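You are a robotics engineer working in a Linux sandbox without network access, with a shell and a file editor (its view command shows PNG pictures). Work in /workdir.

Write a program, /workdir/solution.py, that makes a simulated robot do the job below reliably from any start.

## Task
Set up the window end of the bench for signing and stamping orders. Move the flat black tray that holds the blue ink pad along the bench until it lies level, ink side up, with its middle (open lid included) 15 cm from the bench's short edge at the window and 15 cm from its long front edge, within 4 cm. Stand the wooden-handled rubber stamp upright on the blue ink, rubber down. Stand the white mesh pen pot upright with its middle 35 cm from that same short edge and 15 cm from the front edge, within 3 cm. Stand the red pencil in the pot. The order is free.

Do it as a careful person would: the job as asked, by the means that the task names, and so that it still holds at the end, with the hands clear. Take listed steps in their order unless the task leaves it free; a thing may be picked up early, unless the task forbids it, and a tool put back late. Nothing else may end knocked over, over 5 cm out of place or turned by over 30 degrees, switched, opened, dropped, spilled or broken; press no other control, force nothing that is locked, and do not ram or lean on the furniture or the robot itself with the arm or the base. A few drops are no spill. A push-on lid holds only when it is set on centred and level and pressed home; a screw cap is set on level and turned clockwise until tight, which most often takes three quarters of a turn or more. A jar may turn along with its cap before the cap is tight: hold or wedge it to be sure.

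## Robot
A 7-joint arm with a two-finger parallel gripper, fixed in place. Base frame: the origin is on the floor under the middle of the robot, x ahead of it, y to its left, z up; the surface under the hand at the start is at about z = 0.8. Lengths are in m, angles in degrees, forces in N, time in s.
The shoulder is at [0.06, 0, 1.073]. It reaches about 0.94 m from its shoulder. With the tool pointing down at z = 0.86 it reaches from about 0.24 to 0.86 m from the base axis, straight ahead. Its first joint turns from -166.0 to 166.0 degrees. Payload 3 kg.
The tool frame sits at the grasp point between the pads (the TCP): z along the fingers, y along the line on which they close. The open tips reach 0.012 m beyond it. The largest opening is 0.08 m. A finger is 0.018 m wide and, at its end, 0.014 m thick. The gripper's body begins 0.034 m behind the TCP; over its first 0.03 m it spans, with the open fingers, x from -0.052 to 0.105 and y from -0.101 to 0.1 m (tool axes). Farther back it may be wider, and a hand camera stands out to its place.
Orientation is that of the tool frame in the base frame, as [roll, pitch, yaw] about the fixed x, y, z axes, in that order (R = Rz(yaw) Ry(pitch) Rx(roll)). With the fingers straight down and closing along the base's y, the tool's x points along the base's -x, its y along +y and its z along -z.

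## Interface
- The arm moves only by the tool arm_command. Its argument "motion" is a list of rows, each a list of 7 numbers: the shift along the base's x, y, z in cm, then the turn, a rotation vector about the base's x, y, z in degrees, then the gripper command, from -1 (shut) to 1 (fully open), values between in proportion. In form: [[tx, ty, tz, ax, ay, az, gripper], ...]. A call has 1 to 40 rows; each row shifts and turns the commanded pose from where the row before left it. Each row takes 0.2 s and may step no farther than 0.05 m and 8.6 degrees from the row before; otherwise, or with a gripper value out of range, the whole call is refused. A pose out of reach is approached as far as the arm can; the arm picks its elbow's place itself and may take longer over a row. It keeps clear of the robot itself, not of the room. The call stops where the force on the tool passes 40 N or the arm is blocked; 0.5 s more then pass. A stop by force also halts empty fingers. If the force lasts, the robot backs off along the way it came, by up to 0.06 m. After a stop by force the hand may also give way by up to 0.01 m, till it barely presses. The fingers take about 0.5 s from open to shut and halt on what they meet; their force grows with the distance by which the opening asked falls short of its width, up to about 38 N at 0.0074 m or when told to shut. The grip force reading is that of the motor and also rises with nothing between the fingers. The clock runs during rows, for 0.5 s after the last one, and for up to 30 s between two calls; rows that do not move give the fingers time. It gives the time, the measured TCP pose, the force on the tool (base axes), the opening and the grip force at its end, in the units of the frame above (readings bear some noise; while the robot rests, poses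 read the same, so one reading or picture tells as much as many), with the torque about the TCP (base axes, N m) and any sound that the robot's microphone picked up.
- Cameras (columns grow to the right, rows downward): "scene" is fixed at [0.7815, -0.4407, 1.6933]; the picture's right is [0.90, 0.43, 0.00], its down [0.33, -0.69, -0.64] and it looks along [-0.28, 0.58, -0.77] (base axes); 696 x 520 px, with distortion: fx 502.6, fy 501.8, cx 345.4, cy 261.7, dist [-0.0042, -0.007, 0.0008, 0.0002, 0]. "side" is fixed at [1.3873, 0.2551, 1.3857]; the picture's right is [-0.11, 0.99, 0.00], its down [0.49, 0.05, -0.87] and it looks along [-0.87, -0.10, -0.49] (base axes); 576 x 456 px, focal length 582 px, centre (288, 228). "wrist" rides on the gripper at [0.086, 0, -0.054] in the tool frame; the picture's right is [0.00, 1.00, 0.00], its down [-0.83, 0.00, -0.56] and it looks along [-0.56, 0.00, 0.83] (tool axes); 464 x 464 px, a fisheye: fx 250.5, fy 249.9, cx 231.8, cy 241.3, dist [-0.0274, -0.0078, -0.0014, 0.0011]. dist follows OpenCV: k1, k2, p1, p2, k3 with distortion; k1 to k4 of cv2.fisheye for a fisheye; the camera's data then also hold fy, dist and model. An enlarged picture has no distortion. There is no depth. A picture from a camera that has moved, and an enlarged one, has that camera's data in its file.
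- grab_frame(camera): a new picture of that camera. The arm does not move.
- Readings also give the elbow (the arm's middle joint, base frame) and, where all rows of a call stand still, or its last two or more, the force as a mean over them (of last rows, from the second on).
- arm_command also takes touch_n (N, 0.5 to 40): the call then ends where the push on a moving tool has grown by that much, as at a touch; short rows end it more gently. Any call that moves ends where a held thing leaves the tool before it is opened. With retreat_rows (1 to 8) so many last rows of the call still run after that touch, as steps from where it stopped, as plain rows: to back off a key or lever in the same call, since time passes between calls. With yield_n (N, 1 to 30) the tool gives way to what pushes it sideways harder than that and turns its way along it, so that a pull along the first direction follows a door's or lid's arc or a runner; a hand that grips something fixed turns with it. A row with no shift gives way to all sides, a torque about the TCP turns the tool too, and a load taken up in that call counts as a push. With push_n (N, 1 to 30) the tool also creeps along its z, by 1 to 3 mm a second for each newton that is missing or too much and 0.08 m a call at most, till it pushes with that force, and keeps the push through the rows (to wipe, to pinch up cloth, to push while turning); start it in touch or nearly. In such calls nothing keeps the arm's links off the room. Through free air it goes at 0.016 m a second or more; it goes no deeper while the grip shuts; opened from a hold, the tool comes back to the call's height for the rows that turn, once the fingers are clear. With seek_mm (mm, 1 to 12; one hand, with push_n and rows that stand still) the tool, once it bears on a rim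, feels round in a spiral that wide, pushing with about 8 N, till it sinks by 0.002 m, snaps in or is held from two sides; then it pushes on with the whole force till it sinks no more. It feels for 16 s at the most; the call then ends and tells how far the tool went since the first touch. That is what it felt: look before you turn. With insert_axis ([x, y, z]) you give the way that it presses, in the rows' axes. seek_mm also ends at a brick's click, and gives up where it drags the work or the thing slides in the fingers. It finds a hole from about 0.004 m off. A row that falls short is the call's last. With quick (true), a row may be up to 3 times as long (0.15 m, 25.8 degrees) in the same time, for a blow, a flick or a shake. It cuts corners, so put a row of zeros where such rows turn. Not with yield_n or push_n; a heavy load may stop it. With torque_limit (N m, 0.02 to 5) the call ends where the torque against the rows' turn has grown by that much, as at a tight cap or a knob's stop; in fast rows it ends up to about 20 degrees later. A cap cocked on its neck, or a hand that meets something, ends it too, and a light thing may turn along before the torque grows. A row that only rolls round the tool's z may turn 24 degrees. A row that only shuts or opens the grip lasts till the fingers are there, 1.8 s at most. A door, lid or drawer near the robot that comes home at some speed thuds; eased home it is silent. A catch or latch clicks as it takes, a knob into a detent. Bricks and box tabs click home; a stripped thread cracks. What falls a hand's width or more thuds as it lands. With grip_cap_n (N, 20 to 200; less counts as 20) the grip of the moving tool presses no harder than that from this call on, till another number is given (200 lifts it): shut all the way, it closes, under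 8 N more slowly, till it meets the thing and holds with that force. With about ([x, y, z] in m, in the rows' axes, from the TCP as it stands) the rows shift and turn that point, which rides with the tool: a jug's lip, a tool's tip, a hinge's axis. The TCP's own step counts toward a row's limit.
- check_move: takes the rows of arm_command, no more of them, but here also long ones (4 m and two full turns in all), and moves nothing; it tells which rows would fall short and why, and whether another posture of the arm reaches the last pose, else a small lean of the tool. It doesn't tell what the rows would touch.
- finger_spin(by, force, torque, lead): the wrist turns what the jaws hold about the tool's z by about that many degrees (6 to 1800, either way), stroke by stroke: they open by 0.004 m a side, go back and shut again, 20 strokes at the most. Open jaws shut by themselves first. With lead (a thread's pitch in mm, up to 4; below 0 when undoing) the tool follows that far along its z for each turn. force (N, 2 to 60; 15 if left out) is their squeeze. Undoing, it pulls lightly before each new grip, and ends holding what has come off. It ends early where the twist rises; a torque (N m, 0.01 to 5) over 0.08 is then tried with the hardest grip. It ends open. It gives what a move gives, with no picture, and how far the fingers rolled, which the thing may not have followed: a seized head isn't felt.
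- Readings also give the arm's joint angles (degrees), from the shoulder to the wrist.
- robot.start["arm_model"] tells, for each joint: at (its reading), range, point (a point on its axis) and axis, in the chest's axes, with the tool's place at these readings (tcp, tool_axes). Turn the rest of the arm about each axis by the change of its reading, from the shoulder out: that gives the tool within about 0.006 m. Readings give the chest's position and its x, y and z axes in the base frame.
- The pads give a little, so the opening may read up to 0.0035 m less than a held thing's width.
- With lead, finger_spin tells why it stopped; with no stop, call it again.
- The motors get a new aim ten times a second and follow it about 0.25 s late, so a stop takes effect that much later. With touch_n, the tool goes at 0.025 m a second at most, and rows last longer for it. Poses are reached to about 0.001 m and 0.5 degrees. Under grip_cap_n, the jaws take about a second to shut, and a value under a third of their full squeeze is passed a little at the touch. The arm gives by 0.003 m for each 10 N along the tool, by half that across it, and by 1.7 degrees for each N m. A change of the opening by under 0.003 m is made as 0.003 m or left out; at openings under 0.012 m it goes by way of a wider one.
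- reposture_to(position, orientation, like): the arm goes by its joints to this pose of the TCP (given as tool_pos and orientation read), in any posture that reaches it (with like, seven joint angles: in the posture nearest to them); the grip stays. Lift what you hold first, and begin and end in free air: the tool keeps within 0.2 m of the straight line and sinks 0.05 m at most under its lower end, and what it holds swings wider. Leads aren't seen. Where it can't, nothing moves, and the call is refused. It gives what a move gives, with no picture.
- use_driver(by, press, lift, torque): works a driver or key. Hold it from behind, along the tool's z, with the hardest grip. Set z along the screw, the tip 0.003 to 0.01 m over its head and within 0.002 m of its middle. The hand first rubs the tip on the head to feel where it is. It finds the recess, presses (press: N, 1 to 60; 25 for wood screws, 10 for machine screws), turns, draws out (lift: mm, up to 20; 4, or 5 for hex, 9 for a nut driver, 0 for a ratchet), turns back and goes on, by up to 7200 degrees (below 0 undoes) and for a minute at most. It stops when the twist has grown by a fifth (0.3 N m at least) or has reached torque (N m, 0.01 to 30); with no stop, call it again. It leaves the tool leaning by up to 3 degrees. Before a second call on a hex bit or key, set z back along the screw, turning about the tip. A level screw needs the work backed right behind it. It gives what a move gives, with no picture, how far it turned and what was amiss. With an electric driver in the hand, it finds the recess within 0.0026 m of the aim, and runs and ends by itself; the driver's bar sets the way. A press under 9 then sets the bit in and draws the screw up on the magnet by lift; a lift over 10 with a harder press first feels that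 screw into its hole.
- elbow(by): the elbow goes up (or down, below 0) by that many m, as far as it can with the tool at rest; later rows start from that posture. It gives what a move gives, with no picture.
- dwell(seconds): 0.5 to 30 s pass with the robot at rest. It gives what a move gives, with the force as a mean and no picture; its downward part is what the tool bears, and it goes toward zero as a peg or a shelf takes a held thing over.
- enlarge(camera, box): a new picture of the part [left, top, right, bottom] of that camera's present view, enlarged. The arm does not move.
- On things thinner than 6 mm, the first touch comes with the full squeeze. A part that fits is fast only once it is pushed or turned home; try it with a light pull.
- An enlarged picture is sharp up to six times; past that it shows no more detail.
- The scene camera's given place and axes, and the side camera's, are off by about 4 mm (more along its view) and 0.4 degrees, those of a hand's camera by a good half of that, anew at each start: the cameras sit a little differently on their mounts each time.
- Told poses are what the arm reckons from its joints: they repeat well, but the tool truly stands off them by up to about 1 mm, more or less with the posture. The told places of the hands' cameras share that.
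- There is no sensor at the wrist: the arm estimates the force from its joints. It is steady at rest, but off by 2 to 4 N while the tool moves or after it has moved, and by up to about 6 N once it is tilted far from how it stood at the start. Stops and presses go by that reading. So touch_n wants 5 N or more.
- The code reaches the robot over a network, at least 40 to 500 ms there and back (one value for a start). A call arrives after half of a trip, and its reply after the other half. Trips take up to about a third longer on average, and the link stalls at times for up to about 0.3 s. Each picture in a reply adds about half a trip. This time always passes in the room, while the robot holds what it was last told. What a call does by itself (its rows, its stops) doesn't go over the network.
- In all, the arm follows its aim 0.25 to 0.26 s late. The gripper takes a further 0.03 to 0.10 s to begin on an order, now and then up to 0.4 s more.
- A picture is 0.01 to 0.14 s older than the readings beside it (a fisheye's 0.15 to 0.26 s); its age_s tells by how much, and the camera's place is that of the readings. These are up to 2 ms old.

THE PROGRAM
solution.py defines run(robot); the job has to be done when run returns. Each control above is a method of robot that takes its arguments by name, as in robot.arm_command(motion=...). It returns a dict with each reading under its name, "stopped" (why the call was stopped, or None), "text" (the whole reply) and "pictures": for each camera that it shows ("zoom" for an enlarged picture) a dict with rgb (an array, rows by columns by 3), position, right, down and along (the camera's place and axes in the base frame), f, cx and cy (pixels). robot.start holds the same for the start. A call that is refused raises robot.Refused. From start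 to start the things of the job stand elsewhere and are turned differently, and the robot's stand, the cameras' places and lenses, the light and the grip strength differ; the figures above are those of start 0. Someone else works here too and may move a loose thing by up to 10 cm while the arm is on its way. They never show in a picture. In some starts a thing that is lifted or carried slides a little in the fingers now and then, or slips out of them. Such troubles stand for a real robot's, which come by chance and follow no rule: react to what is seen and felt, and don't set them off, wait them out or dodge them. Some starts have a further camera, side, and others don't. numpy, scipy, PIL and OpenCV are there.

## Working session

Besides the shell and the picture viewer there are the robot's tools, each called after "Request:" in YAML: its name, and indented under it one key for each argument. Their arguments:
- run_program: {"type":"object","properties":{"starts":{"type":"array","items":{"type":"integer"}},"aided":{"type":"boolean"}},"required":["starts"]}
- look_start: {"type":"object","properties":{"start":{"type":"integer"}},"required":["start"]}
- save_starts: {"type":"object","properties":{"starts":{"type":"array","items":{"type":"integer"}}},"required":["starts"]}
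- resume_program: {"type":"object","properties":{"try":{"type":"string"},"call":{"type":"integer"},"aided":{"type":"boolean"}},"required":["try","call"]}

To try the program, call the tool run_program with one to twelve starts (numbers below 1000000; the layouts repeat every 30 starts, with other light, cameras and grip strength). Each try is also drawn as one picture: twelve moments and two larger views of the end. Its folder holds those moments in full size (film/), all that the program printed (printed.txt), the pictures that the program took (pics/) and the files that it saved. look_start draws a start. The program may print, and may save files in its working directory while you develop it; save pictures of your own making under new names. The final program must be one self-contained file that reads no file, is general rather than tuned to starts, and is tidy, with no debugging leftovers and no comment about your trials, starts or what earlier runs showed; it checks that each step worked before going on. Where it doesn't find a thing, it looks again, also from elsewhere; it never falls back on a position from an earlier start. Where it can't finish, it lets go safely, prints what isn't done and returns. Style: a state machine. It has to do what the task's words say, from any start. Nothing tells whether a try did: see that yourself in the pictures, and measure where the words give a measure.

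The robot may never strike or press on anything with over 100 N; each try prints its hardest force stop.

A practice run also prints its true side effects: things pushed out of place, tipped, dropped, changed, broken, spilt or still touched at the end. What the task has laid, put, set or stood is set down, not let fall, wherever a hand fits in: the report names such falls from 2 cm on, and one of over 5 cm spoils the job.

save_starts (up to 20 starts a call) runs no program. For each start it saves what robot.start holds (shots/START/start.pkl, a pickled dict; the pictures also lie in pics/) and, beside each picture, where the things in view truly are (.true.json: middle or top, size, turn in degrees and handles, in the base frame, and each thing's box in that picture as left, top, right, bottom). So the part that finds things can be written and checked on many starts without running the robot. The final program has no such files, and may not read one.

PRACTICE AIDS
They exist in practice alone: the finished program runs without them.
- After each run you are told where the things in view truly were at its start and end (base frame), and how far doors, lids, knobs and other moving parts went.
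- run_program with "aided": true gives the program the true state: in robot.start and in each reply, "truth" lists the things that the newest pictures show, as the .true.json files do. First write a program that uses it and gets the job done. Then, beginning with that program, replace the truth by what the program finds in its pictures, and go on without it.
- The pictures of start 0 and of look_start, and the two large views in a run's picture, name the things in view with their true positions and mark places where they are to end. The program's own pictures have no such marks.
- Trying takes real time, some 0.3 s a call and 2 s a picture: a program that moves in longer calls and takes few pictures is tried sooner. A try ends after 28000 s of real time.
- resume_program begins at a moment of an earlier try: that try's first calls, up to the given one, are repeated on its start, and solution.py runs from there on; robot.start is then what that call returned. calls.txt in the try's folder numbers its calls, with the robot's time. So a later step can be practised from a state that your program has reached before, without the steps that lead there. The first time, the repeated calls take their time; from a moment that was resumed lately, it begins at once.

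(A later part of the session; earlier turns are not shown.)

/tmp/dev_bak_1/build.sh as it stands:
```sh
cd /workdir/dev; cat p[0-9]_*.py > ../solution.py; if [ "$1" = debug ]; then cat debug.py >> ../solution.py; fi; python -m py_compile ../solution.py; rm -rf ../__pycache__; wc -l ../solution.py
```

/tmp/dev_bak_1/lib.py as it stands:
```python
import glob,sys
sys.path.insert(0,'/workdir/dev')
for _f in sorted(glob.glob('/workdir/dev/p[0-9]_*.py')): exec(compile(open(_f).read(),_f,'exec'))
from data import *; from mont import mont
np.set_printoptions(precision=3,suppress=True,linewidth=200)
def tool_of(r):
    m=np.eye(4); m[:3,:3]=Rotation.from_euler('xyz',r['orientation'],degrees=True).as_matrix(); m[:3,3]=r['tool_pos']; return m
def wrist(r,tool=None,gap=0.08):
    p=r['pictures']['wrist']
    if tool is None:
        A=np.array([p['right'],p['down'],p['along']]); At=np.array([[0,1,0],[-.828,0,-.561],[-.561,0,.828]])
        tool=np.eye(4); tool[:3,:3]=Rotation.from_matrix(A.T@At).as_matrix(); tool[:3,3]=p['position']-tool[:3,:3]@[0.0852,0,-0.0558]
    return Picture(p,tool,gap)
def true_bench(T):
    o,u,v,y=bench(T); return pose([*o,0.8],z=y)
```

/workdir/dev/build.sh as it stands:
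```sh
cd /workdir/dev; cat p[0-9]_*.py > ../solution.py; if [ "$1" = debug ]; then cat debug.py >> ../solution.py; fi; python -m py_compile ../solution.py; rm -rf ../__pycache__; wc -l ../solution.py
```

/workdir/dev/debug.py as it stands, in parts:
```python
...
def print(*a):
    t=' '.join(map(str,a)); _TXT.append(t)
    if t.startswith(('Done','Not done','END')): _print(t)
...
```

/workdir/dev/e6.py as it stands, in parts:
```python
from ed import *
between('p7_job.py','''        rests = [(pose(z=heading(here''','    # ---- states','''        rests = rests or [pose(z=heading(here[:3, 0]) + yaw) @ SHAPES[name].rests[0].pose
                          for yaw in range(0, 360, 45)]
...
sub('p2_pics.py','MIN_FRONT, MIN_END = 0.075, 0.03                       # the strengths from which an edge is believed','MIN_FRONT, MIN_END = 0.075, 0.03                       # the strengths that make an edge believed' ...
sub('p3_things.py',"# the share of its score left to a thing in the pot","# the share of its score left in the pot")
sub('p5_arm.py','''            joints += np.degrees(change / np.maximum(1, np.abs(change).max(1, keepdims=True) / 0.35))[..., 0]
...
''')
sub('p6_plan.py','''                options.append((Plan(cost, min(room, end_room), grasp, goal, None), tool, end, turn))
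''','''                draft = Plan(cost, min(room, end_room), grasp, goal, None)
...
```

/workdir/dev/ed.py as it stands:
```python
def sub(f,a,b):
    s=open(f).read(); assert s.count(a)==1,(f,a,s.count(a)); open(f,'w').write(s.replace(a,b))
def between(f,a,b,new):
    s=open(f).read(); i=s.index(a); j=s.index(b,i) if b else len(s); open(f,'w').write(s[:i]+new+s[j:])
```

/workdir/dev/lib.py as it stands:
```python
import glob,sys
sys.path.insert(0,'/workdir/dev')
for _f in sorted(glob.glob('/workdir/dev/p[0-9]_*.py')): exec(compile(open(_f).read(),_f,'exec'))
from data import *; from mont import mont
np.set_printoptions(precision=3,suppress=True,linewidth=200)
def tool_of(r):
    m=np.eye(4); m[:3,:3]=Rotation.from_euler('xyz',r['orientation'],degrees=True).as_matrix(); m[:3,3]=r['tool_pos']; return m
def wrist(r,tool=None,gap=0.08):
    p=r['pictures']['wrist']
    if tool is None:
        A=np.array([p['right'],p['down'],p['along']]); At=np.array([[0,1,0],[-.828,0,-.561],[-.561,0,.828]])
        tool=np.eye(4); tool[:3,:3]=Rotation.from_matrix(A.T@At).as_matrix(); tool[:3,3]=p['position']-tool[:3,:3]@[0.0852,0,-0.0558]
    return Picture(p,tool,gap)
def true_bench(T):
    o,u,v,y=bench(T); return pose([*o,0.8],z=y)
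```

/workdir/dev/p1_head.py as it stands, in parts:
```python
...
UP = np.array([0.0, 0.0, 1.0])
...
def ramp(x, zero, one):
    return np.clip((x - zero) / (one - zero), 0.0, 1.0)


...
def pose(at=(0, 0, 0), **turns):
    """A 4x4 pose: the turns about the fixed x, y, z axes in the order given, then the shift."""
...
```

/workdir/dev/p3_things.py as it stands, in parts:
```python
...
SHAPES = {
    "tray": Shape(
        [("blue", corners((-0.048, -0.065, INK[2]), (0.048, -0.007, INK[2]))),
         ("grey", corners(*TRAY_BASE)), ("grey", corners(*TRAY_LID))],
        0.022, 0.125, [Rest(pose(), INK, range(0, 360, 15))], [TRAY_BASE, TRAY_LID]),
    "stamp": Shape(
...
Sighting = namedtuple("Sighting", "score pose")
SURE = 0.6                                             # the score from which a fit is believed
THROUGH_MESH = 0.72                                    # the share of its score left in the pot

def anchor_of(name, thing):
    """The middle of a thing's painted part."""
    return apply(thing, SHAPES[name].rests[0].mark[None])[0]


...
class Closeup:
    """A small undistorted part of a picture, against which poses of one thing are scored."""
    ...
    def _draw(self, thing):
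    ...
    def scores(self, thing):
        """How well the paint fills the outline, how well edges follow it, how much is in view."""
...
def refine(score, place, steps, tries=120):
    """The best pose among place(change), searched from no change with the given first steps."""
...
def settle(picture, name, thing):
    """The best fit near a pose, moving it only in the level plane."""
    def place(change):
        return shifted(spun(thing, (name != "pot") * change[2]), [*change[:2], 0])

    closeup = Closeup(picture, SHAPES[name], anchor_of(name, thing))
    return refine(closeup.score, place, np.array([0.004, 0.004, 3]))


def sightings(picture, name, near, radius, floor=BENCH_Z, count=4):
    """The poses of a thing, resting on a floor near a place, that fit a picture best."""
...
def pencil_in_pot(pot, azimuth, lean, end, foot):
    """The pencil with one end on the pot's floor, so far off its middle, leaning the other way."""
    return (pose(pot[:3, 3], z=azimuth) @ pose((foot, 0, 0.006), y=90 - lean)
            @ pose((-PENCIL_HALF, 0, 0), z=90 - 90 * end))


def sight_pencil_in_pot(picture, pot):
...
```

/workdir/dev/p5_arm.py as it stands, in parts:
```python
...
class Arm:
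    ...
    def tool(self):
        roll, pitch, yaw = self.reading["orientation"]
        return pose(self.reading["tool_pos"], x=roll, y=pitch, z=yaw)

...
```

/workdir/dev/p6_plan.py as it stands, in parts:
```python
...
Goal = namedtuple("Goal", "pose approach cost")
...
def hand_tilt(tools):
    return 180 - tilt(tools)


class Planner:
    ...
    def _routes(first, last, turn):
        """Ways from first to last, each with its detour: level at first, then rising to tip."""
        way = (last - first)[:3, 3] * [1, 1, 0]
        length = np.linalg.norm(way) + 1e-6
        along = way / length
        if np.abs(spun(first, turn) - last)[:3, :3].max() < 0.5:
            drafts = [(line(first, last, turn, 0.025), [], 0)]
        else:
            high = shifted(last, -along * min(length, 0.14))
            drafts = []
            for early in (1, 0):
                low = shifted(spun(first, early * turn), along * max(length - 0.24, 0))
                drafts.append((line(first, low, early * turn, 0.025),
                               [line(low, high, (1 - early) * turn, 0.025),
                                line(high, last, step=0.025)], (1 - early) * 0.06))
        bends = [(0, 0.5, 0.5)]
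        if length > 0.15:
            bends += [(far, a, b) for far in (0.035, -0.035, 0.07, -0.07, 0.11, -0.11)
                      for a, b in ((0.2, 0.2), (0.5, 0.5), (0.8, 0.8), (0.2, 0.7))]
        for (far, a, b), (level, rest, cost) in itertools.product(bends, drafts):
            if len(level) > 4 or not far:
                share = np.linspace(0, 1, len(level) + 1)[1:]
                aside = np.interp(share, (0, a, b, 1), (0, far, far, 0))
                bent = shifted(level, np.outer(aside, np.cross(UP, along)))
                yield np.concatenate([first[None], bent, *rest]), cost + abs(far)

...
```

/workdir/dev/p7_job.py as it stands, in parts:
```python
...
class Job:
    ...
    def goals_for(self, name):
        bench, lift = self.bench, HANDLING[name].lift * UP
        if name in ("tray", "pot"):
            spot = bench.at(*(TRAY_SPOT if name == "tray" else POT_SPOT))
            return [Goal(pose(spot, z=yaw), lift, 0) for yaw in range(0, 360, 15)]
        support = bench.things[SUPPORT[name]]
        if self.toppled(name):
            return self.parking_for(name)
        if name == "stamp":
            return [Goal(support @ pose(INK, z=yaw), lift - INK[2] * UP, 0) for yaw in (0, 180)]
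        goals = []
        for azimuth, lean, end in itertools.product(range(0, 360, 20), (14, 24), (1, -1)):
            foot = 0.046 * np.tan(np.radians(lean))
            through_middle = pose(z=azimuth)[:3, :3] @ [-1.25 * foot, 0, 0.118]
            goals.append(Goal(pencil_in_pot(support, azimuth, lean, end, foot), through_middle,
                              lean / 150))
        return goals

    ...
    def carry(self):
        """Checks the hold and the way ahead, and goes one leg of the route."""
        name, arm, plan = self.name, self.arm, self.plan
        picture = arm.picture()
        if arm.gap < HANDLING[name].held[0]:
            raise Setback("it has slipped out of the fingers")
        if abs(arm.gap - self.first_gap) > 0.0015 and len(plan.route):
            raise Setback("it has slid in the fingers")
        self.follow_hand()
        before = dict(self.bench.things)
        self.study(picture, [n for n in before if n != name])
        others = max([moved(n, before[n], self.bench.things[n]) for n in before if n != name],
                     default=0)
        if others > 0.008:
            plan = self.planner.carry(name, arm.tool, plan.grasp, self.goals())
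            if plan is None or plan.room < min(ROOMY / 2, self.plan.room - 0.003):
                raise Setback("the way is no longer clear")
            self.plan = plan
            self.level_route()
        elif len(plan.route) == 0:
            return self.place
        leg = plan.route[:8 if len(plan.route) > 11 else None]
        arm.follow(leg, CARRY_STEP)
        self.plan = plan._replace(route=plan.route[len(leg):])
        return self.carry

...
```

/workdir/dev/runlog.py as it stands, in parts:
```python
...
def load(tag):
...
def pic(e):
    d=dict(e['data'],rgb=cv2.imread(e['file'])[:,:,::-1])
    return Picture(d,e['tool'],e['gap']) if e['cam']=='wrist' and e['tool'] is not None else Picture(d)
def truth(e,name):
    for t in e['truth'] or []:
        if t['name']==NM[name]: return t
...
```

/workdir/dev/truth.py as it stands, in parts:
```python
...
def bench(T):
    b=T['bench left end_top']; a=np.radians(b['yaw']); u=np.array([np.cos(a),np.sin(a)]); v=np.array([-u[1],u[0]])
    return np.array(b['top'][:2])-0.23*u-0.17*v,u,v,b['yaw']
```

View /workdir/m1.png

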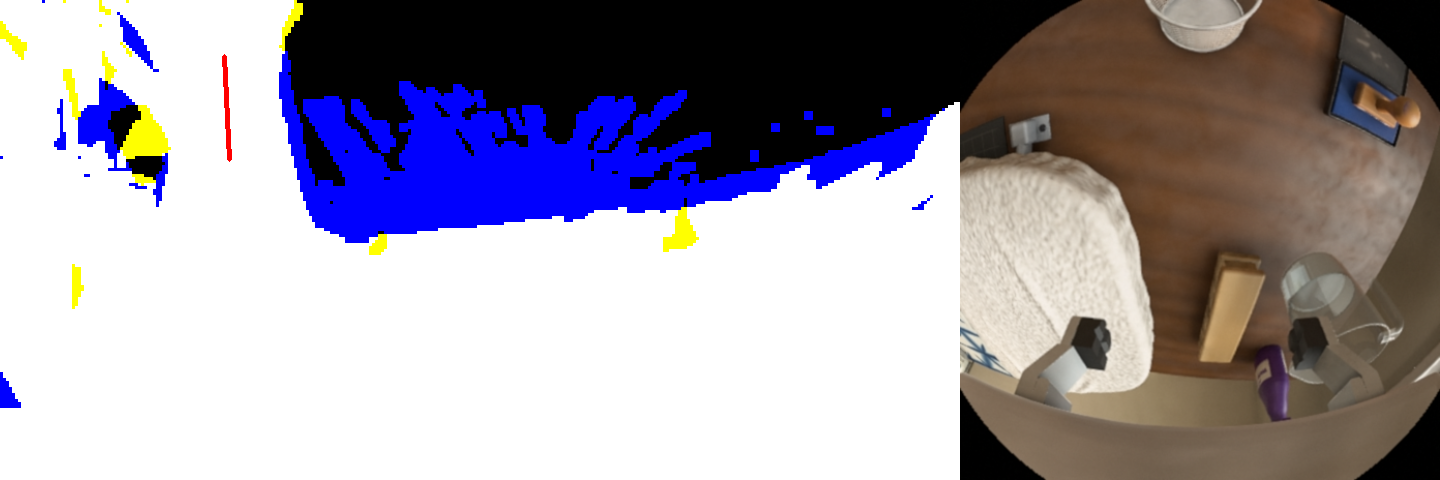

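```bash
cd /workdir/dev && cat > t26.py <<'EOF'
from runlog import *
import re
for run in sorted(glob.glob('/workdir/runs/01[0-6]_*')+glob.glob('/workdir/runs/021_*')):
    if not os.path.exists(run+'/dbg.txt') : continue
    txt=open(run+'/dbg.txt').read(); D=None
    for m in re.finditer(r'(\w+) \(pencil\): (stopped in row \d+: the held|it has slipped|it met).*\n(\d+) recover',txt):
        if D is None: D=pickle.load(open(run+'/log.pkl','rb')); inv=np.linalg.inv(D['frame'])
        n=int(m.group(3)); before=[e for e in D['log'] if e['n']<=n][-1]; after=[e for e in D['log'] if e['n']>n]
        t=[truth(e,'pencil') for e in after[:6] if truth(e,'pencil')]
        loc=lambda p:(inv@np.append(p,1))[:3].round(2).tolist()
        e=after[0]; 
        print(os.path.basename(run),m.group(1),m.group(2)[:17],'last',loc(before['things']['pencil'][:3,3]),'hand after',loc(e['tool'][:3,3]),'tilt',hand_tilt(e['tool']).round(),'->',t and loc(t[0]['centre']))
EOF
python t26.py; cat > t27.py <<'EOF'
from runlog import *
import random
def contrast(c,thing):
    m=c._draw(thing)['red']; band=np.minimum(8*cv2.blur(m,(2*c.margin+1,)*2),1)*(1-m); r=c.paints['red']
    return (r*m).sum()/(m.sum()+1e-6),(r*band).sum()/(band.sum()+1e-6)
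rows=[];fal=[]
for run in sorted(glob.glob('/workdir/runs/021_*')+glob.glob('/workdir/runs/016_*')):
    D,L=load(os.path.basename(run))
    for e in [e for e in L if e['cam']=='wrist' and e['state'] in('find_bench','survey') and e['n']>10]:
        P=pic(e); t=truth(e,'pencil')
        for s in sightings(P,'pencil',P.origin,0.45):
            c=Closeup(P,SHAPES['pencil'],anchor_of('pencil',s.pose)); ok=t and np.linalg.norm(s.pose[:3,3]-t['centre'])<0.04
            if s.score>0.45: (rows if ok else fal).append((s.score,*c.scores(s.pose)[:2],*contrast(c,s.pose),np.linalg.norm(s.pose[:3,3]-P.origin),int(run.split('start')[1])))
print(len(rows)); print(np.percentile(rows,[0,5,25,50,100],axis=0)); print(np.array(sorted(fal)[::-1][:12]))
EOF
python t27.py
```

```text
011_start4 carry it has slipped last [0.82, 0.12, 0.0] hand after [0.78, 0.21, 0.14] tilt 22.0 -> [0.82, 0.12, 0.0]
011_start6 carry stopped in row 10 last [0.8, 0.05, 0.0] hand after [0.55, 0.16, 0.14] tilt 22.0 -> [0.67, 0.16, 0.0]
011_start6 carry it has slipped last [0.65, 0.24, 0.0] hand after [0.74, 0.21, 0.13] tilt 32.0 -> [0.66, 0.26, 0.0]
011_start7 carry stopped in row 5: last [0.77, 0.16, 0.03] hand after [0.27, 0.16, 0.26] tilt 0.0 -> [0.61, 0.12, 0.0]
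015_start13 place it met last [0.57, 0.15, 0.14] hand after [0.63, 0.08, 0.12] tilt 22.0 -> [0.56, 0.14, 0.0]
015_start6 carry stopped in row 10 last [0.8, 0.06, 0.0] hand after [0.56, 0.16, 0.14] tilt 22.0 -> [0.72, 0.15, 0.0]
015_start7 carry stopped in row 9: last [0.69, 0.11, 0.03] hand after [0.48, 0.08, 0.14] tilt 22.0 -> [0.57, 0.13, 0.0]
015_start7 place it met last [0.46, 0.15, 0.16] hand after [0.27, 0.14, 0.25] tilt 44.0 -> [0.34, 0.15, 0.07]
016_start11 place it met last [0.48, 0.16, 0.16] hand after [0.3, 0.15, 0.26] tilt 44.0 -> [0.34, 0.14, 0.08]
016_start13 carry it has slipped last [1.03, 0.18, 0.0] hand after [1.07, 0.09, 0.14] tilt 22.0 -> [1.03, 0.16, 0.0]
016_start19 carry stopped in row 4: last [0.89, 0.17, 0.03] hand after [0.51, 0.14, 0.14] tilt 22.0 -> [0.64, 0.15, 0.0]
021_start39 carry stopped in row 4: last [0.54, 0.14, 0.09] hand after [0.32, 0.12, 0.26] tilt 54.0 -> [0.56, -0.32, -0.8]
34
[[ 0.563  0.365  0.566  0.11   0.019  0.334  9.   ]
 [ 0.626  0.638  0.613  0.401  0.032  0.337 10.3  ]
 [ 0.738  0.787  0.706  0.653  0.059  0.356 14.25 ]
 [ 0.793  0.87   0.779  0.801  0.066  0.406 30.5  ]
 [ 0.876  0.953  0.845  0.933  0.179  0.523 40.   ]]
[[ 0.508  0.013  0.695  0.     0.     0.396 38.   ]
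 [ 0.478 -0.16   0.745  0.     0.025  0.465 38.   ]]
```

```bash
cd /workdir/dev && cat > e7.py <<'EOF'
from ed import *
sub('p7_job.py','''            through_middle = pose(z=azimuth)[:3, :3] @ [-1.25 * foot, 0, 0.118]
            goals.append(Goal(pencil_in_pot(support, azimuth, lean, end, foot), through_middle,
                              lean / 150))
''','''            leaning = -pose(z=azimuth)[:3, 0]
            # Should it slip while it is upright, it is to fall along the bench and not off it.
            along, across, _ = leaning @ bench.frame[:3, :3]
            goals.append(Goal(pencil_in_pot(support, azimuth, lean, end, foot),
                              1.25 * foot * leaning + 0.118 * UP,
                              lean / 150 + 0.8 * max(-across, 0) + 0.08 * (1 - along)))
''')
sub('p6_plan.py','(1 - early) * 0.06))','(1 - early) * 0.3))')
sub('p7_job.py','''        leg = plan.route[:8 if len(plan.route) > 11 else None]
''','''        low = np.count_nonzero(plan.route[:, 2, 3] < arm.tool[2, 3] + 0.005)
        leg = plan.route[:8 if low > 11 else low if low > 2 else None]
''')
sub('p7_job.py','''"""Checks the hold and the way ahead, and goes one leg of the route."""''','''"""Checks the hold and the way ahead, and goes one leg of the route; legs end low."""''')
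sub('p3_things.py','''    return refine(closeup.score, place, np.array([0.004, 0.004, 3]))
''','''    score, thing = refine(closeup.score, place, np.array([0.004, 0.004, 3]))
    return Sighting(score * ramp(closeup.scores(thing)[0], *LEAST_FILL), thing)
''')
sub('p3_things.py','THROUGH_MESH =','LEAST_FILL = 0.2, 0.4                                  # edges without the right paint do not count\nTHROUGH_MESH =')
EOF
python e7.py; cat > t28.py <<'EOF'
from runlog import *
from collections import defaultdict
rows=defaultdict(list)
for run in sorted(glob.glob('/workdir/runs/021_*')+glob.glob('/workdir/runs/016_*'))[int(sys.argv[1])::2]:
    D,L=load(os.path.basename(run))
    for e in [e for e in L if e['cam']=='wrist' and e['state'] in('inspect','approach','check') and e['things']]:
        P=pic(e)
        for n in ([e['name']] if e['name'] else e['things']):
            t=truth(e,n); th=e['things'].get(n)
            if t is None or th is None or np.linalg.norm(th[:2,3]-t['centre'][:2])>0.03: continue
            if n=='pencil' and th[2,3]>0.83:
                s=sight_pencil_in_pot(P,e['things']['pot']); c=Closeup(P,SHAPES[n],e['things']['pot'][:3,3]+0.075*UP,160); k='inpot'
            else: s=settle(P,n,th); c=Closeup(P,SHAPES[n],anchor_of(n,th)); k=n
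            rows[k].append((s.score,*c.scores(s.pose)[:2]))
for k,r in rows.items(): print(k,len(r),np.percentile(r,[0,5,50],axis=0).T.round(2).tolist())
EOF
(python t28.py 0 > o1 &); python t28.py 1; sleep 3; cat o1
```

```text
tray 49 [[0.65, 0.68, 0.77], [0.41, 0.52, 0.73], [0.68, 0.7, 0.82]]
stamp 44 [[0.72, 0.75, 0.85], [0.71, 0.74, 0.86], [0.67, 0.72, 0.85]]
pot 45 [[0.7, 0.75, 0.85], [0.48, 0.52, 0.72], [0.74, 0.85, 0.91]]
pencil 26 [[0.76, 0.78, 0.86], [0.74, 0.8, 0.92], [0.73, 0.74, 0.83]]
inpot 17 [[0.66, 0.66, 0.77], [0.13, 0.18, 0.38], [0.54, 0.55, 0.65]]
tray 48 [[0.63, 0.68, 0.8], [0.55, 0.6, 0.8], [0.71, 0.73, 0.82]]
stamp 51 [[0.63, 0.67, 0.84], [0.52, 0.68, 0.84], [0.56, 0.65, 0.85]]
pot 53 [[0.72, 0.73, 0.84], [0.47, 0.55, 0.72], [0.77, 0.8, 0.91]]
pencil 41 [[0.7, 0.71, 0.85], [0.51, 0.67, 0.91], [0.65, 0.71, 0.83]]
inpot 16 [[0.64, 0.66, 0.79], [0.2, 0.2, 0.45], [0.56, 0.57, 0.64]]
```

```bash
cd /workdir/dev && sh build.sh debug && wc -l ../solution.py && python3 -c "import ast;ast.parse(open('/workdir/solution.py').read())" && cat p7_job.py
```

```text
1644 ../solution.py
1644 ../solution.py


# ---------------------------------------------------------------- the job

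TRAY_SPOT, POT_SPOT = (0.15, 0.15), (0.35, 0.15)       # from the window end and the front edge
TASKS = {
    "tray": "the ink tray is not at its place",
    "stamp": "the stamp is not standing on the ink",
    "pot": "the pen pot is not standing at its place",
    "pencil": "the pencil is not standing in the pot",
}
SUPPORT = {"stamp": "tray", "pencil": "pot"}
TRAVEL_Z = BENCH_Z + 0.21
CARRY_STEP = 0.028
# Views: along the bench, across it, height, and the camera's side of the hand (0 is along).
# Views for the corner are reckoned from the front edge abreast of the robot, away from the things.
CORNER_VIEWS = [(0.04, 0.08, 0.36), (0.14, 0.06, 0.3), (0.11, 0.15, 0.33), (0.18, 0.04, 0.38),
                (0, 0.04, 0.26), (-0.15, 0.08, 0.36), (-0.25, 0.06, 0.3)]
SURVEY = [(0.25, 0.24, 0.28, 180), (0.5, 0.29, 0.27, 180), (0.78, 0.28, 0.27, 170),
          (0.9, 0.1, 0.28, 235)]
SEARCH = [(along, across, 0.3, side) for across, side in ((0.18, 270), (0.1, 200))
          for along in (0.25, 0.5, 0.75, 1.05)]
FEW_TRIES, MOST_TRIES, MOST_STEPS = 6, 12, 500


class Job:
    """The state machine: each state is a method that returns the next one, or None at the end."""

    def __init__(self, robot):
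        self.robot, self.arm = robot, Arm(robot)
        self.bench = self.planner = None
        self.range = {}                 # how far off the camera was when a thing was measured
        self.tries = Counter()
        self.name = self.goals = self.plan = self.first_gap = None
        self.holding = self.checked = False

    def run(self):
        state = self.find_bench
        for _ in range(MOST_STEPS):
            try:
                state = state()
            except (Setback, self.robot.Refused) as trouble:
                print(f"{state.__name__} ({self.name}): {trouble}")
                self.tries[self.name] += 1
                state = self.recover if self.bench else self.finish
            if state is None:
                return
        self.let_go()
        self.finish()

    # ---- moving the empty hand

    def within_reach(self, point, most=0.73):
        out = (point - self.arm.chain.shoulder) * [1, 1, 0]
        return point + unit(out) * (np.clip(np.linalg.norm(out), 0.38, most) - np.linalg.norm(out))

    def aloft(self, tool):
        """The upright pose at travelling height that belongs to a pose."""
        point = np.append(tool[:2, 3], max(tool[2, 3], TRAVEL_Z))
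        return fingers_down(self.within_reach(point, 0.77), heading(tool[:3, 1]) + 90)

    def travel(self, end):
        arm = self.arm
        change = np.abs(arm.tool - end)
        if change[:3, :3].max() < 0.3 and change[:3, 3].max() < 0.04:
            return arm.move(end)
        if arm.tool[2, 3] < TRAVEL_Z - 0.005:
            arm.move(self.aloft(arm.tool), slack=0.03)
        arm.centre_elbow()
        arm.swing_to(self.aloft(end))
        arm.centre_elbow()
        if np.abs(arm.tool - end).max() > 0.01:
            arm.move(end, slack=0.03)

    def view(self, point, camera_heading=None):
        """Goes to a point, by default with the camera toward the robot, and takes a picture."""
        point = self.within_reach(point)
        if camera_heading is None:
            camera_heading = heading(self.arm.chain.shoulder - point)
        self.travel(fingers_down(point, camera_heading))
        return self.arm.picture()

    def view_bench(self, along, across, height, side):
        direction = self.bench.frame[:3, :3] @ pose(z=side)[:3, 0]
        return self.view(self.bench.at(along, across, height), heading(direction))

    # ---- seeing

    def sight(self, picture, name, near, radius):
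        """The best fit of a thing near a place, in any way that it may rest."""
        found = sightings(picture, name, near, radius)
        support = self.bench.things.get(SUPPORT.get(name))
        if support is not None and np.linalg.norm(support[:2, 3] - near[:2]) < radius + 0.05:
            if name == "pencil":
                found = [s for s in found if self.bench.distance_to(
                    "pot", apply(s.pose, box_points(SHAPES[name].boxes, 0.02))).min() > -0.004]
                found.append(sight_pencil_in_pot(picture, support))
            else:
                on_ink = sightings(picture, name, anchor_of("tray", support), 0.06,
                                   BENCH_Z + INK[2], 2)
                found = ([s for s in found if not over_ink_half(support, s.pose[:3, 3])]
                         + [s for s in on_ink if over_ink_half(support, s.pose[:3, 3])])
        found = [s for s in found if self.bench.local(s.pose[:3, 3])[:2].min() > -0.01]
        return max(found, key=lambda s: s.score, default=Sighting(0, None))

    def update(self, picture, name):
        """Measures a thing anew if the picture shows it; tells whether it did."""
        known = self.bench.things.get(name)
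        if known is None:
            found = self.sight(picture, name, picture.origin, 0.45)
        else:
            anchor = anchor_of(name, known)
            if np.linalg.norm(anchor - picture.origin) > 0.55:
                return False
            if name == "pencil" and self.in_place(name):
                found = sight_pencil_in_pot(picture, self.bench.things["pot"])
            else:
                found = settle(picture, name, known)
            if found.score < SURE + 0.1:
                found = max(found, self.sight(picture, name, anchor, 0.16), key=lambda s: s.score)
        if found.score < SURE:
            return False
        distance = np.linalg.norm(anchor_of(name, found.pose) - picture.origin)
        if (known is None or distance < max(self.range[name], 0.3)
                or moved(name, known, found.pose) > 0.025):
            self.bench.note(name, found.pose)
            self.range[name] = distance
        return True

    def study(self, picture, names=tuple(TASKS)):
        """Takes a picture into the map; gives the names of the things that it shows."""
        self.bench.carve(picture)
        return [name for name in names if self.update(picture, name)]

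    # ---- what is left to do

    def in_place(self, name, margin=0.0):
        things = self.bench.things
        if name not in things or SUPPORT.get(name, name) not in things:
            return False
        thing = things[name]
        if name in ("tray", "pot"):
            spot, slack = (TRAY_SPOT, 0.028) if name == "tray" else (POT_SPOT, 0.02)
            return np.linalg.norm(self.bench.local(thing[:3, 3])[:2] - spot) < slack - margin
        on_support = np.linalg.inv(things[SUPPORT[name]]) @ thing
        if name == "pencil":
            return abs(thing[2, 0]) > 0.7 and np.linalg.norm(on_support[:2, 3]) < POT_RADIUS
        block = apply(on_support, corners(*STAMP_BLOCK))[:, :2] - INK[:2]
        return tilt(thing) < 5 and (np.abs(block) + margin < INK_HALF - 0.001).all()

    def toppled(self, name):
        return name == "stamp" and tilt(self.bench.things.get(name, pose())) > 80

    def goals_for(self, name):
        bench, lift = self.bench, HANDLING[name].lift * UP
        if name in ("tray", "pot"):
            spot = bench.at(*(TRAY_SPOT if name == "tray" else POT_SPOT))
            return [Goal(pose(spot, z=yaw), lift, 0) for yaw in range(0, 360, 15)]
        support = bench.things[SUPPORT[name]]
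        if self.toppled(name):
            return self.parking_for(name)
        if name == "stamp":
            return [Goal(support @ pose(INK, z=yaw), lift - INK[2] * UP, 0) for yaw in (0, 180)]
        goals = []
        for azimuth, lean, end in itertools.product(range(0, 360, 20), (14, 24), (1, -1)):
            foot = 0.046 * np.tan(np.radians(lean))
            leaning = -pose(z=azimuth)[:3, 0]
            # Should it slip while it is upright, it is to fall along the bench and not off it.
            along, across, _ = leaning @ bench.frame[:3, :3]
            goals.append(Goal(pencil_in_pot(support, azimuth, lean, end, foot),
                              1.25 * foot * leaning + 0.118 * UP,
                              lean / 150 + 0.8 * max(-across, 0) + 0.08 * (1 - along)))
        return goals

    def parking_for(self, name, keep_clear=None, rests=None):
        """Goals on free wood near a thing, away from the points to keep clear."""
        bench, here = self.bench, self.bench.things[name]
        spots = level_grid(bench.frame, np.arange(0.2, 0.95, 0.03), np.arange(0.1, 0.3, 0.02))
        spots = spots.reshape(-1, 3)
        cost = np.linalg.norm(spots - here[:3, 3], axis=1) / 2 + crowding(
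            bench.room(spots + 0.005 * UP, (name,)) - SHAPES[name].size + 0.01)
        cost += crowding(bench.room(spots + 0.12 * UP, (name,)) - 0.05)
        cost += ramp(np.linalg.norm((spots - self.arm.chain.shoulder)[:, :2], axis=1), 0.7, 0.85)
        if keep_clear is not None:
            apart = spatial.cKDTree(keep_clear[:, :2]).query(spots[:, :2])[0]
            cost += 3 * crowding(apart - SHAPES[name].size + 0.015)
        rests = rests or [pose(z=heading(here[:3, 0]) + yaw) @ SHAPES[name].rests[0].pose
                          for yaw in range(0, 360, 45)]
        return [Goal(shifted(rest, spots[i]), HANDLING[name].lift * UP, cost[i])
                for i in np.argsort(cost)[:6] for rest in rests]

    # ---- states

    def find_bench(self):
        """Finds the front edge below the things, and then the corner at the window."""
        arm = self.arm
        pictures = [arm.as_picture(arm.reading, camera) for camera in arm.reading["pictures"]]
        arm.open_to(OPEN)
        height = max(arm.tool[2, 3], BENCH_Z + 0.33)
        arm.move(shifted(arm.tool, (height - arm.tool[2, 3]) * UP))
        place, front = np.array([0.55, 0, BENCH_Z]), None
        for aside in (0, -15, 15, -30):
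            seen = [s for picture in pictures
                    for s in sightings(picture, "tray", place, 0.6, count=3)]
            best = max(seen, key=lambda s: s.score, default=None)
            if best and best.score > SURE + 0.1:
                place = best.pose[:3, 3]
            above = self.within_reach(np.append(place[:2], height), 0.6)
            pictures.append(self.view(pose(z=aside)[:3, :3] @ above))
            front = find_front_edge(pictures, place) if aside else None
            if front is not None:
                break
        if front is None:
            raise Setback("the bench's front edge was not found")
        away = -np.sign((place - front[:3, 3]) @ front[:3, 0])
        near, corner = [], None
        for along, across, up in CORNER_VIEWS:
            point = apply(front, np.array([[away * along, across, up]]))[0]
            near.append(self.view(point, heading(-front[:3, 1])))
            corner = find_corner(near, front) if len(near) > 2 else None
            if corner is not None:
                break
        if corner is None:
            raise Setback("the bench's corner was not found")
        self.bench = Bench(refine_corner(near, corner), (TRAY_SPOT, POT_SPOT))
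        self.planner = Planner(self.bench, arm.chain)
        for picture in pictures + near:
            if picture.on_hand:
                self.study(picture)
        return self.survey

    def survey(self):
        for view in SURVEY:
            self.study(self.view_bench(*view))
        return self.choose

    def choose(self):
        """Takes up a thing that is not in place: a toppled one first, a troublesome one last."""
        for name in sorted(TASKS, key=lambda n: (self.tries[n] > FEW_TRIES, not self.toppled(n))):
            if self.in_place(name) or self.tries[name] >= MOST_TRIES:
                continue
            if name not in SUPPORT or SUPPORT[name] in self.bench.things:
                self.name, self.checked = name, False
                return self.inspect if name in self.bench.things else self.search
        return self.finish if self.checked or self.tries[None] >= MOST_TRIES else self.check

    def search(self):
        """Looks for a missing thing where a fixed camera suggests, and then all along the bench."""
        name, middle = self.name, self.bench.at(0.6, 0.2)
        self.view_bench(*SEARCH[0])
        hint = self.sight(self.arm.picture("scene"), name, middle, 0.65)
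        if hint.score > SURE - 0.1 and name in self.study(self.view(hint.pose[:3, 3] + 0.25 * UP)):
            return self.choose
        for view in SEARCH:
            if name in self.study(self.view_bench(*view)):
                return self.choose
        self.tries[name] += MOST_TRIES // 3
        raise Setback("not found")

    def inspect(self):
        """Measures the chosen thing from straight above."""
        point = np.append(self.bench.things[self.name][:2, 3], TRAVEL_Z + 0.01)
        for turn in (0, 70):
            camera_heading = heading(self.arm.chain.shoulder - point) + turn
            if self.name in self.study(self.view(point, camera_heading)):
                return self.choose if self.in_place(self.name, 0.005) else self.make_plan
        del self.bench.things[self.name]
        raise Setback("it is no longer where it was")

    def make_plan(self):
        """Plans the chosen thing's move; where that is tight, another move that eases it."""
        name, things, planner = self.name, self.bench.things, self.planner
        direct = partial(self.goals_for, name)
        plan = planner.pick(name, direct())
        room = plan.room if plan else -1
        best = room, name, direct, plan
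        for mover, goals, first, skip in self.easing_moves(room) if room < ROOMY else ():
            if first and first.room > best[0] and self.tries[mover] < MOST_TRIES:
                before = dict(things)
                self.bench.shift(mover, first.goal.pose)
                onward = planner.pick(name, direct(), skip)
                things.update(before)
                if onward and min(first.room, onward.room) - 0.003 > best[0]:
                    best = min(first.room, onward.room) - 0.003, mover, goals, first
            if best[0] > ROOMY:
                break
        if best[0] < TIGHT:
            self.study(self.view_bench(*SEARCH[self.tries[name] % len(SEARCH)]))
            raise Setback("there is no room to take it")
        _, self.name, self.goals, self.plan = best
        return self.approach

    def easing_moves(self, room):
        """Moves that may make room: the thing to move, its goals, a plan, and what to move next."""
        def move(mover, goals, later=()):
            return mover, goals, self.planner.pick(mover, goals()), later

        name = self.name
        loose = [n for n in self.bench.things
                 if n != name and (n in self.bench.riders(name) or not self.in_place(n))]
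        for count in range(1, len(loose) + 1):
            for blockers in itertools.combinations(loose, count):
                free = self.planner.pick(name, self.goals_for(name), blockers)
                if free and free.room > room + 0.004:
                    room, (mover, *later) = free.room, blockers
                    if (name, mover) == ("tray", "stamp") and not self.in_place(mover):
                        yield move(mover, partial(self.goals_for, mover), later)
                    lane = self.planner.lane(name, free)
                    yield move(mover, partial(list, self.parking_for(mover, lane)), later)
        if self.toppled(name):
            for turn in (-45, -90, 90, 0):
                lying = pose(z=heading(self.bench.frame[:3, 1]) - 90 + turn) @ STAMP_LYING
                yield move(name, partial(list, self.parking_for(name, rests=[lying])))
        yield move(name, partial(list, self.parking_for(name)))
        if name == "pencil":
            for plan in sorted(self.planner.rakes(), key=lambda plan: plan.cost):
                yield name, list, plan, ()

    def approach(self):
        """Comes down on the thing in two stages, looking each time whether it is still there."""
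        name, arm, things = self.name, self.arm, self.bench.things
        planned = things[name]
        self.travel(backed(planned @ self.plan.grasp.pick, HOVER))
        arm.open_to(HANDLING[name].opening)
        for stand_off in (HOVER, NEAR):
            if stand_off == NEAR:
                arm.move(backed(things[name] @ self.plan.grasp.pick, NEAR), step=0.02)
            if name not in self.study(arm.picture()):
                raise Setback("it is not under the hand")
            if moved(name, planned, things[name]) > 0.015:
                raise Setback("it has moved")
            things[name] = aligned(name, things[name], planned)
        return self.rake if self.plan.route is None else self.grasp

    def come_down(self):
        """Brings the open fingers to the planned grasp by feel; gives that pose."""
        arm = self.arm
        target = self.bench.things[self.name] @ self.plan.grasp.pick
        arm.move(backed(target, NEAR - 0.01))
        arm.feel_to(backed(target, -0.006 * HANDLING[self.name].felt))
        if arm.tool[2, 3] > target[2, 3] + 0.0045:
            raise Setback("the fingers met something on the way down")
        return target

    def rake(self):
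        """Draws the pencil sideways with the open fingers, to where they can close on it."""
        arm = self.arm
        self.come_down()
        self.tries["pencil"] += 1
        arm.move(shifted(arm.tool, 0.001 * UP))
        end = self.plan.goal.pose @ self.plan.grasp.hold
        end[2, 3] = arm.tool[2, 3]
        arm.feel_to(end)
        self.bench.shift("pencil", self.plan.goal.pose)
        arm.back_off(HOVER)
        return self.review

    def grasp(self):
        """Shuts the fingers on the thing and lifts it to the height of its route."""
        name, arm, handling = self.name, self.arm, HANDLING[self.name]
        target = self.come_down()
        if name == "tray":
            arm.move(shifted(arm.tool, 0.001 * UP))
        arm.open_to(handling.shut, GENTLE_GRIP_N if name == "pencil" else FULL_GRIP_N)
        if not handling.held[0] < arm.gap < handling.held[1]:
            raise Setback("the fingers did not get hold of it")
        self.holding = True
        self.tries[name] += 1
        rise = np.clip(self.plan.route[0, 2, 3] - target[2, 3], 0, 0.05)
        arm.move(shifted(arm.tool, rise * UP), step=0.015)
        arm.open_to(handling.shut)
        self.first_gap = arm.gap
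        self.level_route()
        return self.carry

    def level_route(self):
        """Keeps the tray's route at the height at which the fingers felt its lid."""
        if self.name == "tray":
            self.plan.route[:, 2, 3] = self.arm.tool[2, 3]

    def follow_hand(self):
        """Records the held thing where the hand has it."""
        self.bench.shift(self.name, self.arm.tool @ np.linalg.inv(self.plan.grasp.hold))

    def carry(self):
        """Checks the hold and the way ahead, and goes one leg of the route; legs end low."""
        name, arm, plan = self.name, self.arm, self.plan
        picture = arm.picture()
        if arm.gap < HANDLING[name].held[0]:
            raise Setback("it has slipped out of the fingers")
        if abs(arm.gap - self.first_gap) > 0.0015 and len(plan.route):
            raise Setback("it has slid in the fingers")
        self.follow_hand()
        before = dict(self.bench.things)
        self.study(picture, [n for n in before if n != name])
        others = max([moved(n, before[n], self.bench.things[n]) for n in before if n != name],
                     default=0)
        if others > 0.008:
            plan = self.planner.carry(name, arm.tool, plan.grasp, self.goals())
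            if plan is None or plan.room < min(ROOMY / 2, self.plan.room - 0.003):
                raise Setback("the way is no longer clear")
            self.plan = plan
            self.level_route()
        elif len(plan.route) == 0:
            return self.place
        low = np.count_nonzero(plan.route[:, 2, 3] < arm.tool[2, 3] + 0.005)
        leg = plan.route[:8 if low > 11 else low if low > 2 else None]
        arm.follow(leg, CARRY_STEP)
        self.plan = plan._replace(route=plan.route[len(leg):])
        return self.carry

    def place(self):
        """Lets the thing down until it stands, and takes the hand away."""
        name, arm, goal = self.name, self.arm, self.plan.goal
        if name != "tray":
            target, back = goal.pose @ self.plan.grasp.hold, unit(goal.approach)
            stages = [(0.06, 0.003)] if name == "pencil" else []
            for above, step in stages + [(0.008, 0.003), (-HANDLING[name].beyond, 0.0015)]:
                left = arm.feel_to(shifted(target, above * back), step)
                if left > 0.004:
                    break
            if above + left > 0.03:
                arm.move(shifted(target, goal.approach), step=0.02)
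                raise Setback("it met something on the way down")
        self.follow_hand()
        self.holding = False
        arm.open_to(arm.gap + 0.028)
        arm.back_off(HOVER)
        return self.review

    def review(self):
        """Measures the thing that the hand has just left."""
        near = self.bench.things.pop(self.name)[:3, 3]
        self.arm.open_to(OPEN)
        for look in range(3):
            picture = self.arm.picture() if look == 0 else self.view(
                np.append(near[:2], TRAVEL_Z + 0.02), heading(-near) + 70 * (look - 1))
            self.study(picture, list(self.bench.things))
            found = self.sight(picture, self.name, near, 0.12 + 0.1 * look)
            if found.score > SURE:
                self.bench.note(self.name, found.pose)
                self.range[self.name] = np.linalg.norm(found.pose[:3, 3] - picture.origin)
                break
        return self.choose

    def recover(self):
        """Frees the hand after a setback."""
        was_holding = self.holding
        self.planner.mishaps.append(self.arm.tool)
        self.let_go()
        return self.review if was_holding else self.choose

    def let_go(self):
        """Sets down whatever is still held, opens the fingers and lifts the hand clear."""
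        arm = self.arm
        if self.holding:
            self.holding = False
            self.follow_hand()
            if arm.gap > HANDLING[self.name].held[0] and self.name != "tray":
                self.set_down()
        if arm.tool[2, 3] < TRAVEL_Z - 0.005:
            if self.name and arm.gap < HANDLING[self.name].held[1]:
                arm.open_to(arm.gap + 0.025)
            with suppress(Setback):
                arm.back_off(np.clip(BENCH_Z + 0.15 - arm.tool[2, 3], 0.01, HOVER))
        arm.open_to(OPEN)

    def set_down(self):
        """Lets the held thing down by feel where it is, or else on free wood nearby."""
        name, arm = self.name, self.arm
        below = shifted(self.bench.things[name], -HANDLING[name].lift * UP)
        if below[2, 3] > BENCH_Z + 0.012 or self.bench.thing_room(name, below[None])[0] < ROOMY:
            plan = self.planner.carry(name, arm.tool, self.plan.grasp, self.parking_for(name))
            if plan and plan.room > TIGHT:
                with suppress(Setback):
                    arm.follow(plan.route, CARRY_STEP)
        for _ in range(3):
            if arm.feel_to(shifted(arm.tool, -0.1 * UP)) > 0.004:
                break
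        self.follow_hand()

    def check(self):
        """Looks the finished end of the bench over with the hand clear of everything."""
        self.name, seen = None, set()
        for view in ((0.27, 0.16, 0.26, 270), (0.3, 0.15, 0.26, 190)):
            seen.update(self.study(self.view_bench(*view)))
        for name in TASKS:
            if self.in_place(name) and name not in seen:
                del self.bench.things[name]
                self.tries[name] += 1
        self.checked = True
        return self.choose

    def finish(self):
        left = [text for name, text in TASKS.items() if not (self.bench and self.in_place(name))]
        print("Not done: " + "; ".join(left) + "." if left else "Done.")


def run(robot):
    Job(robot).run()
```

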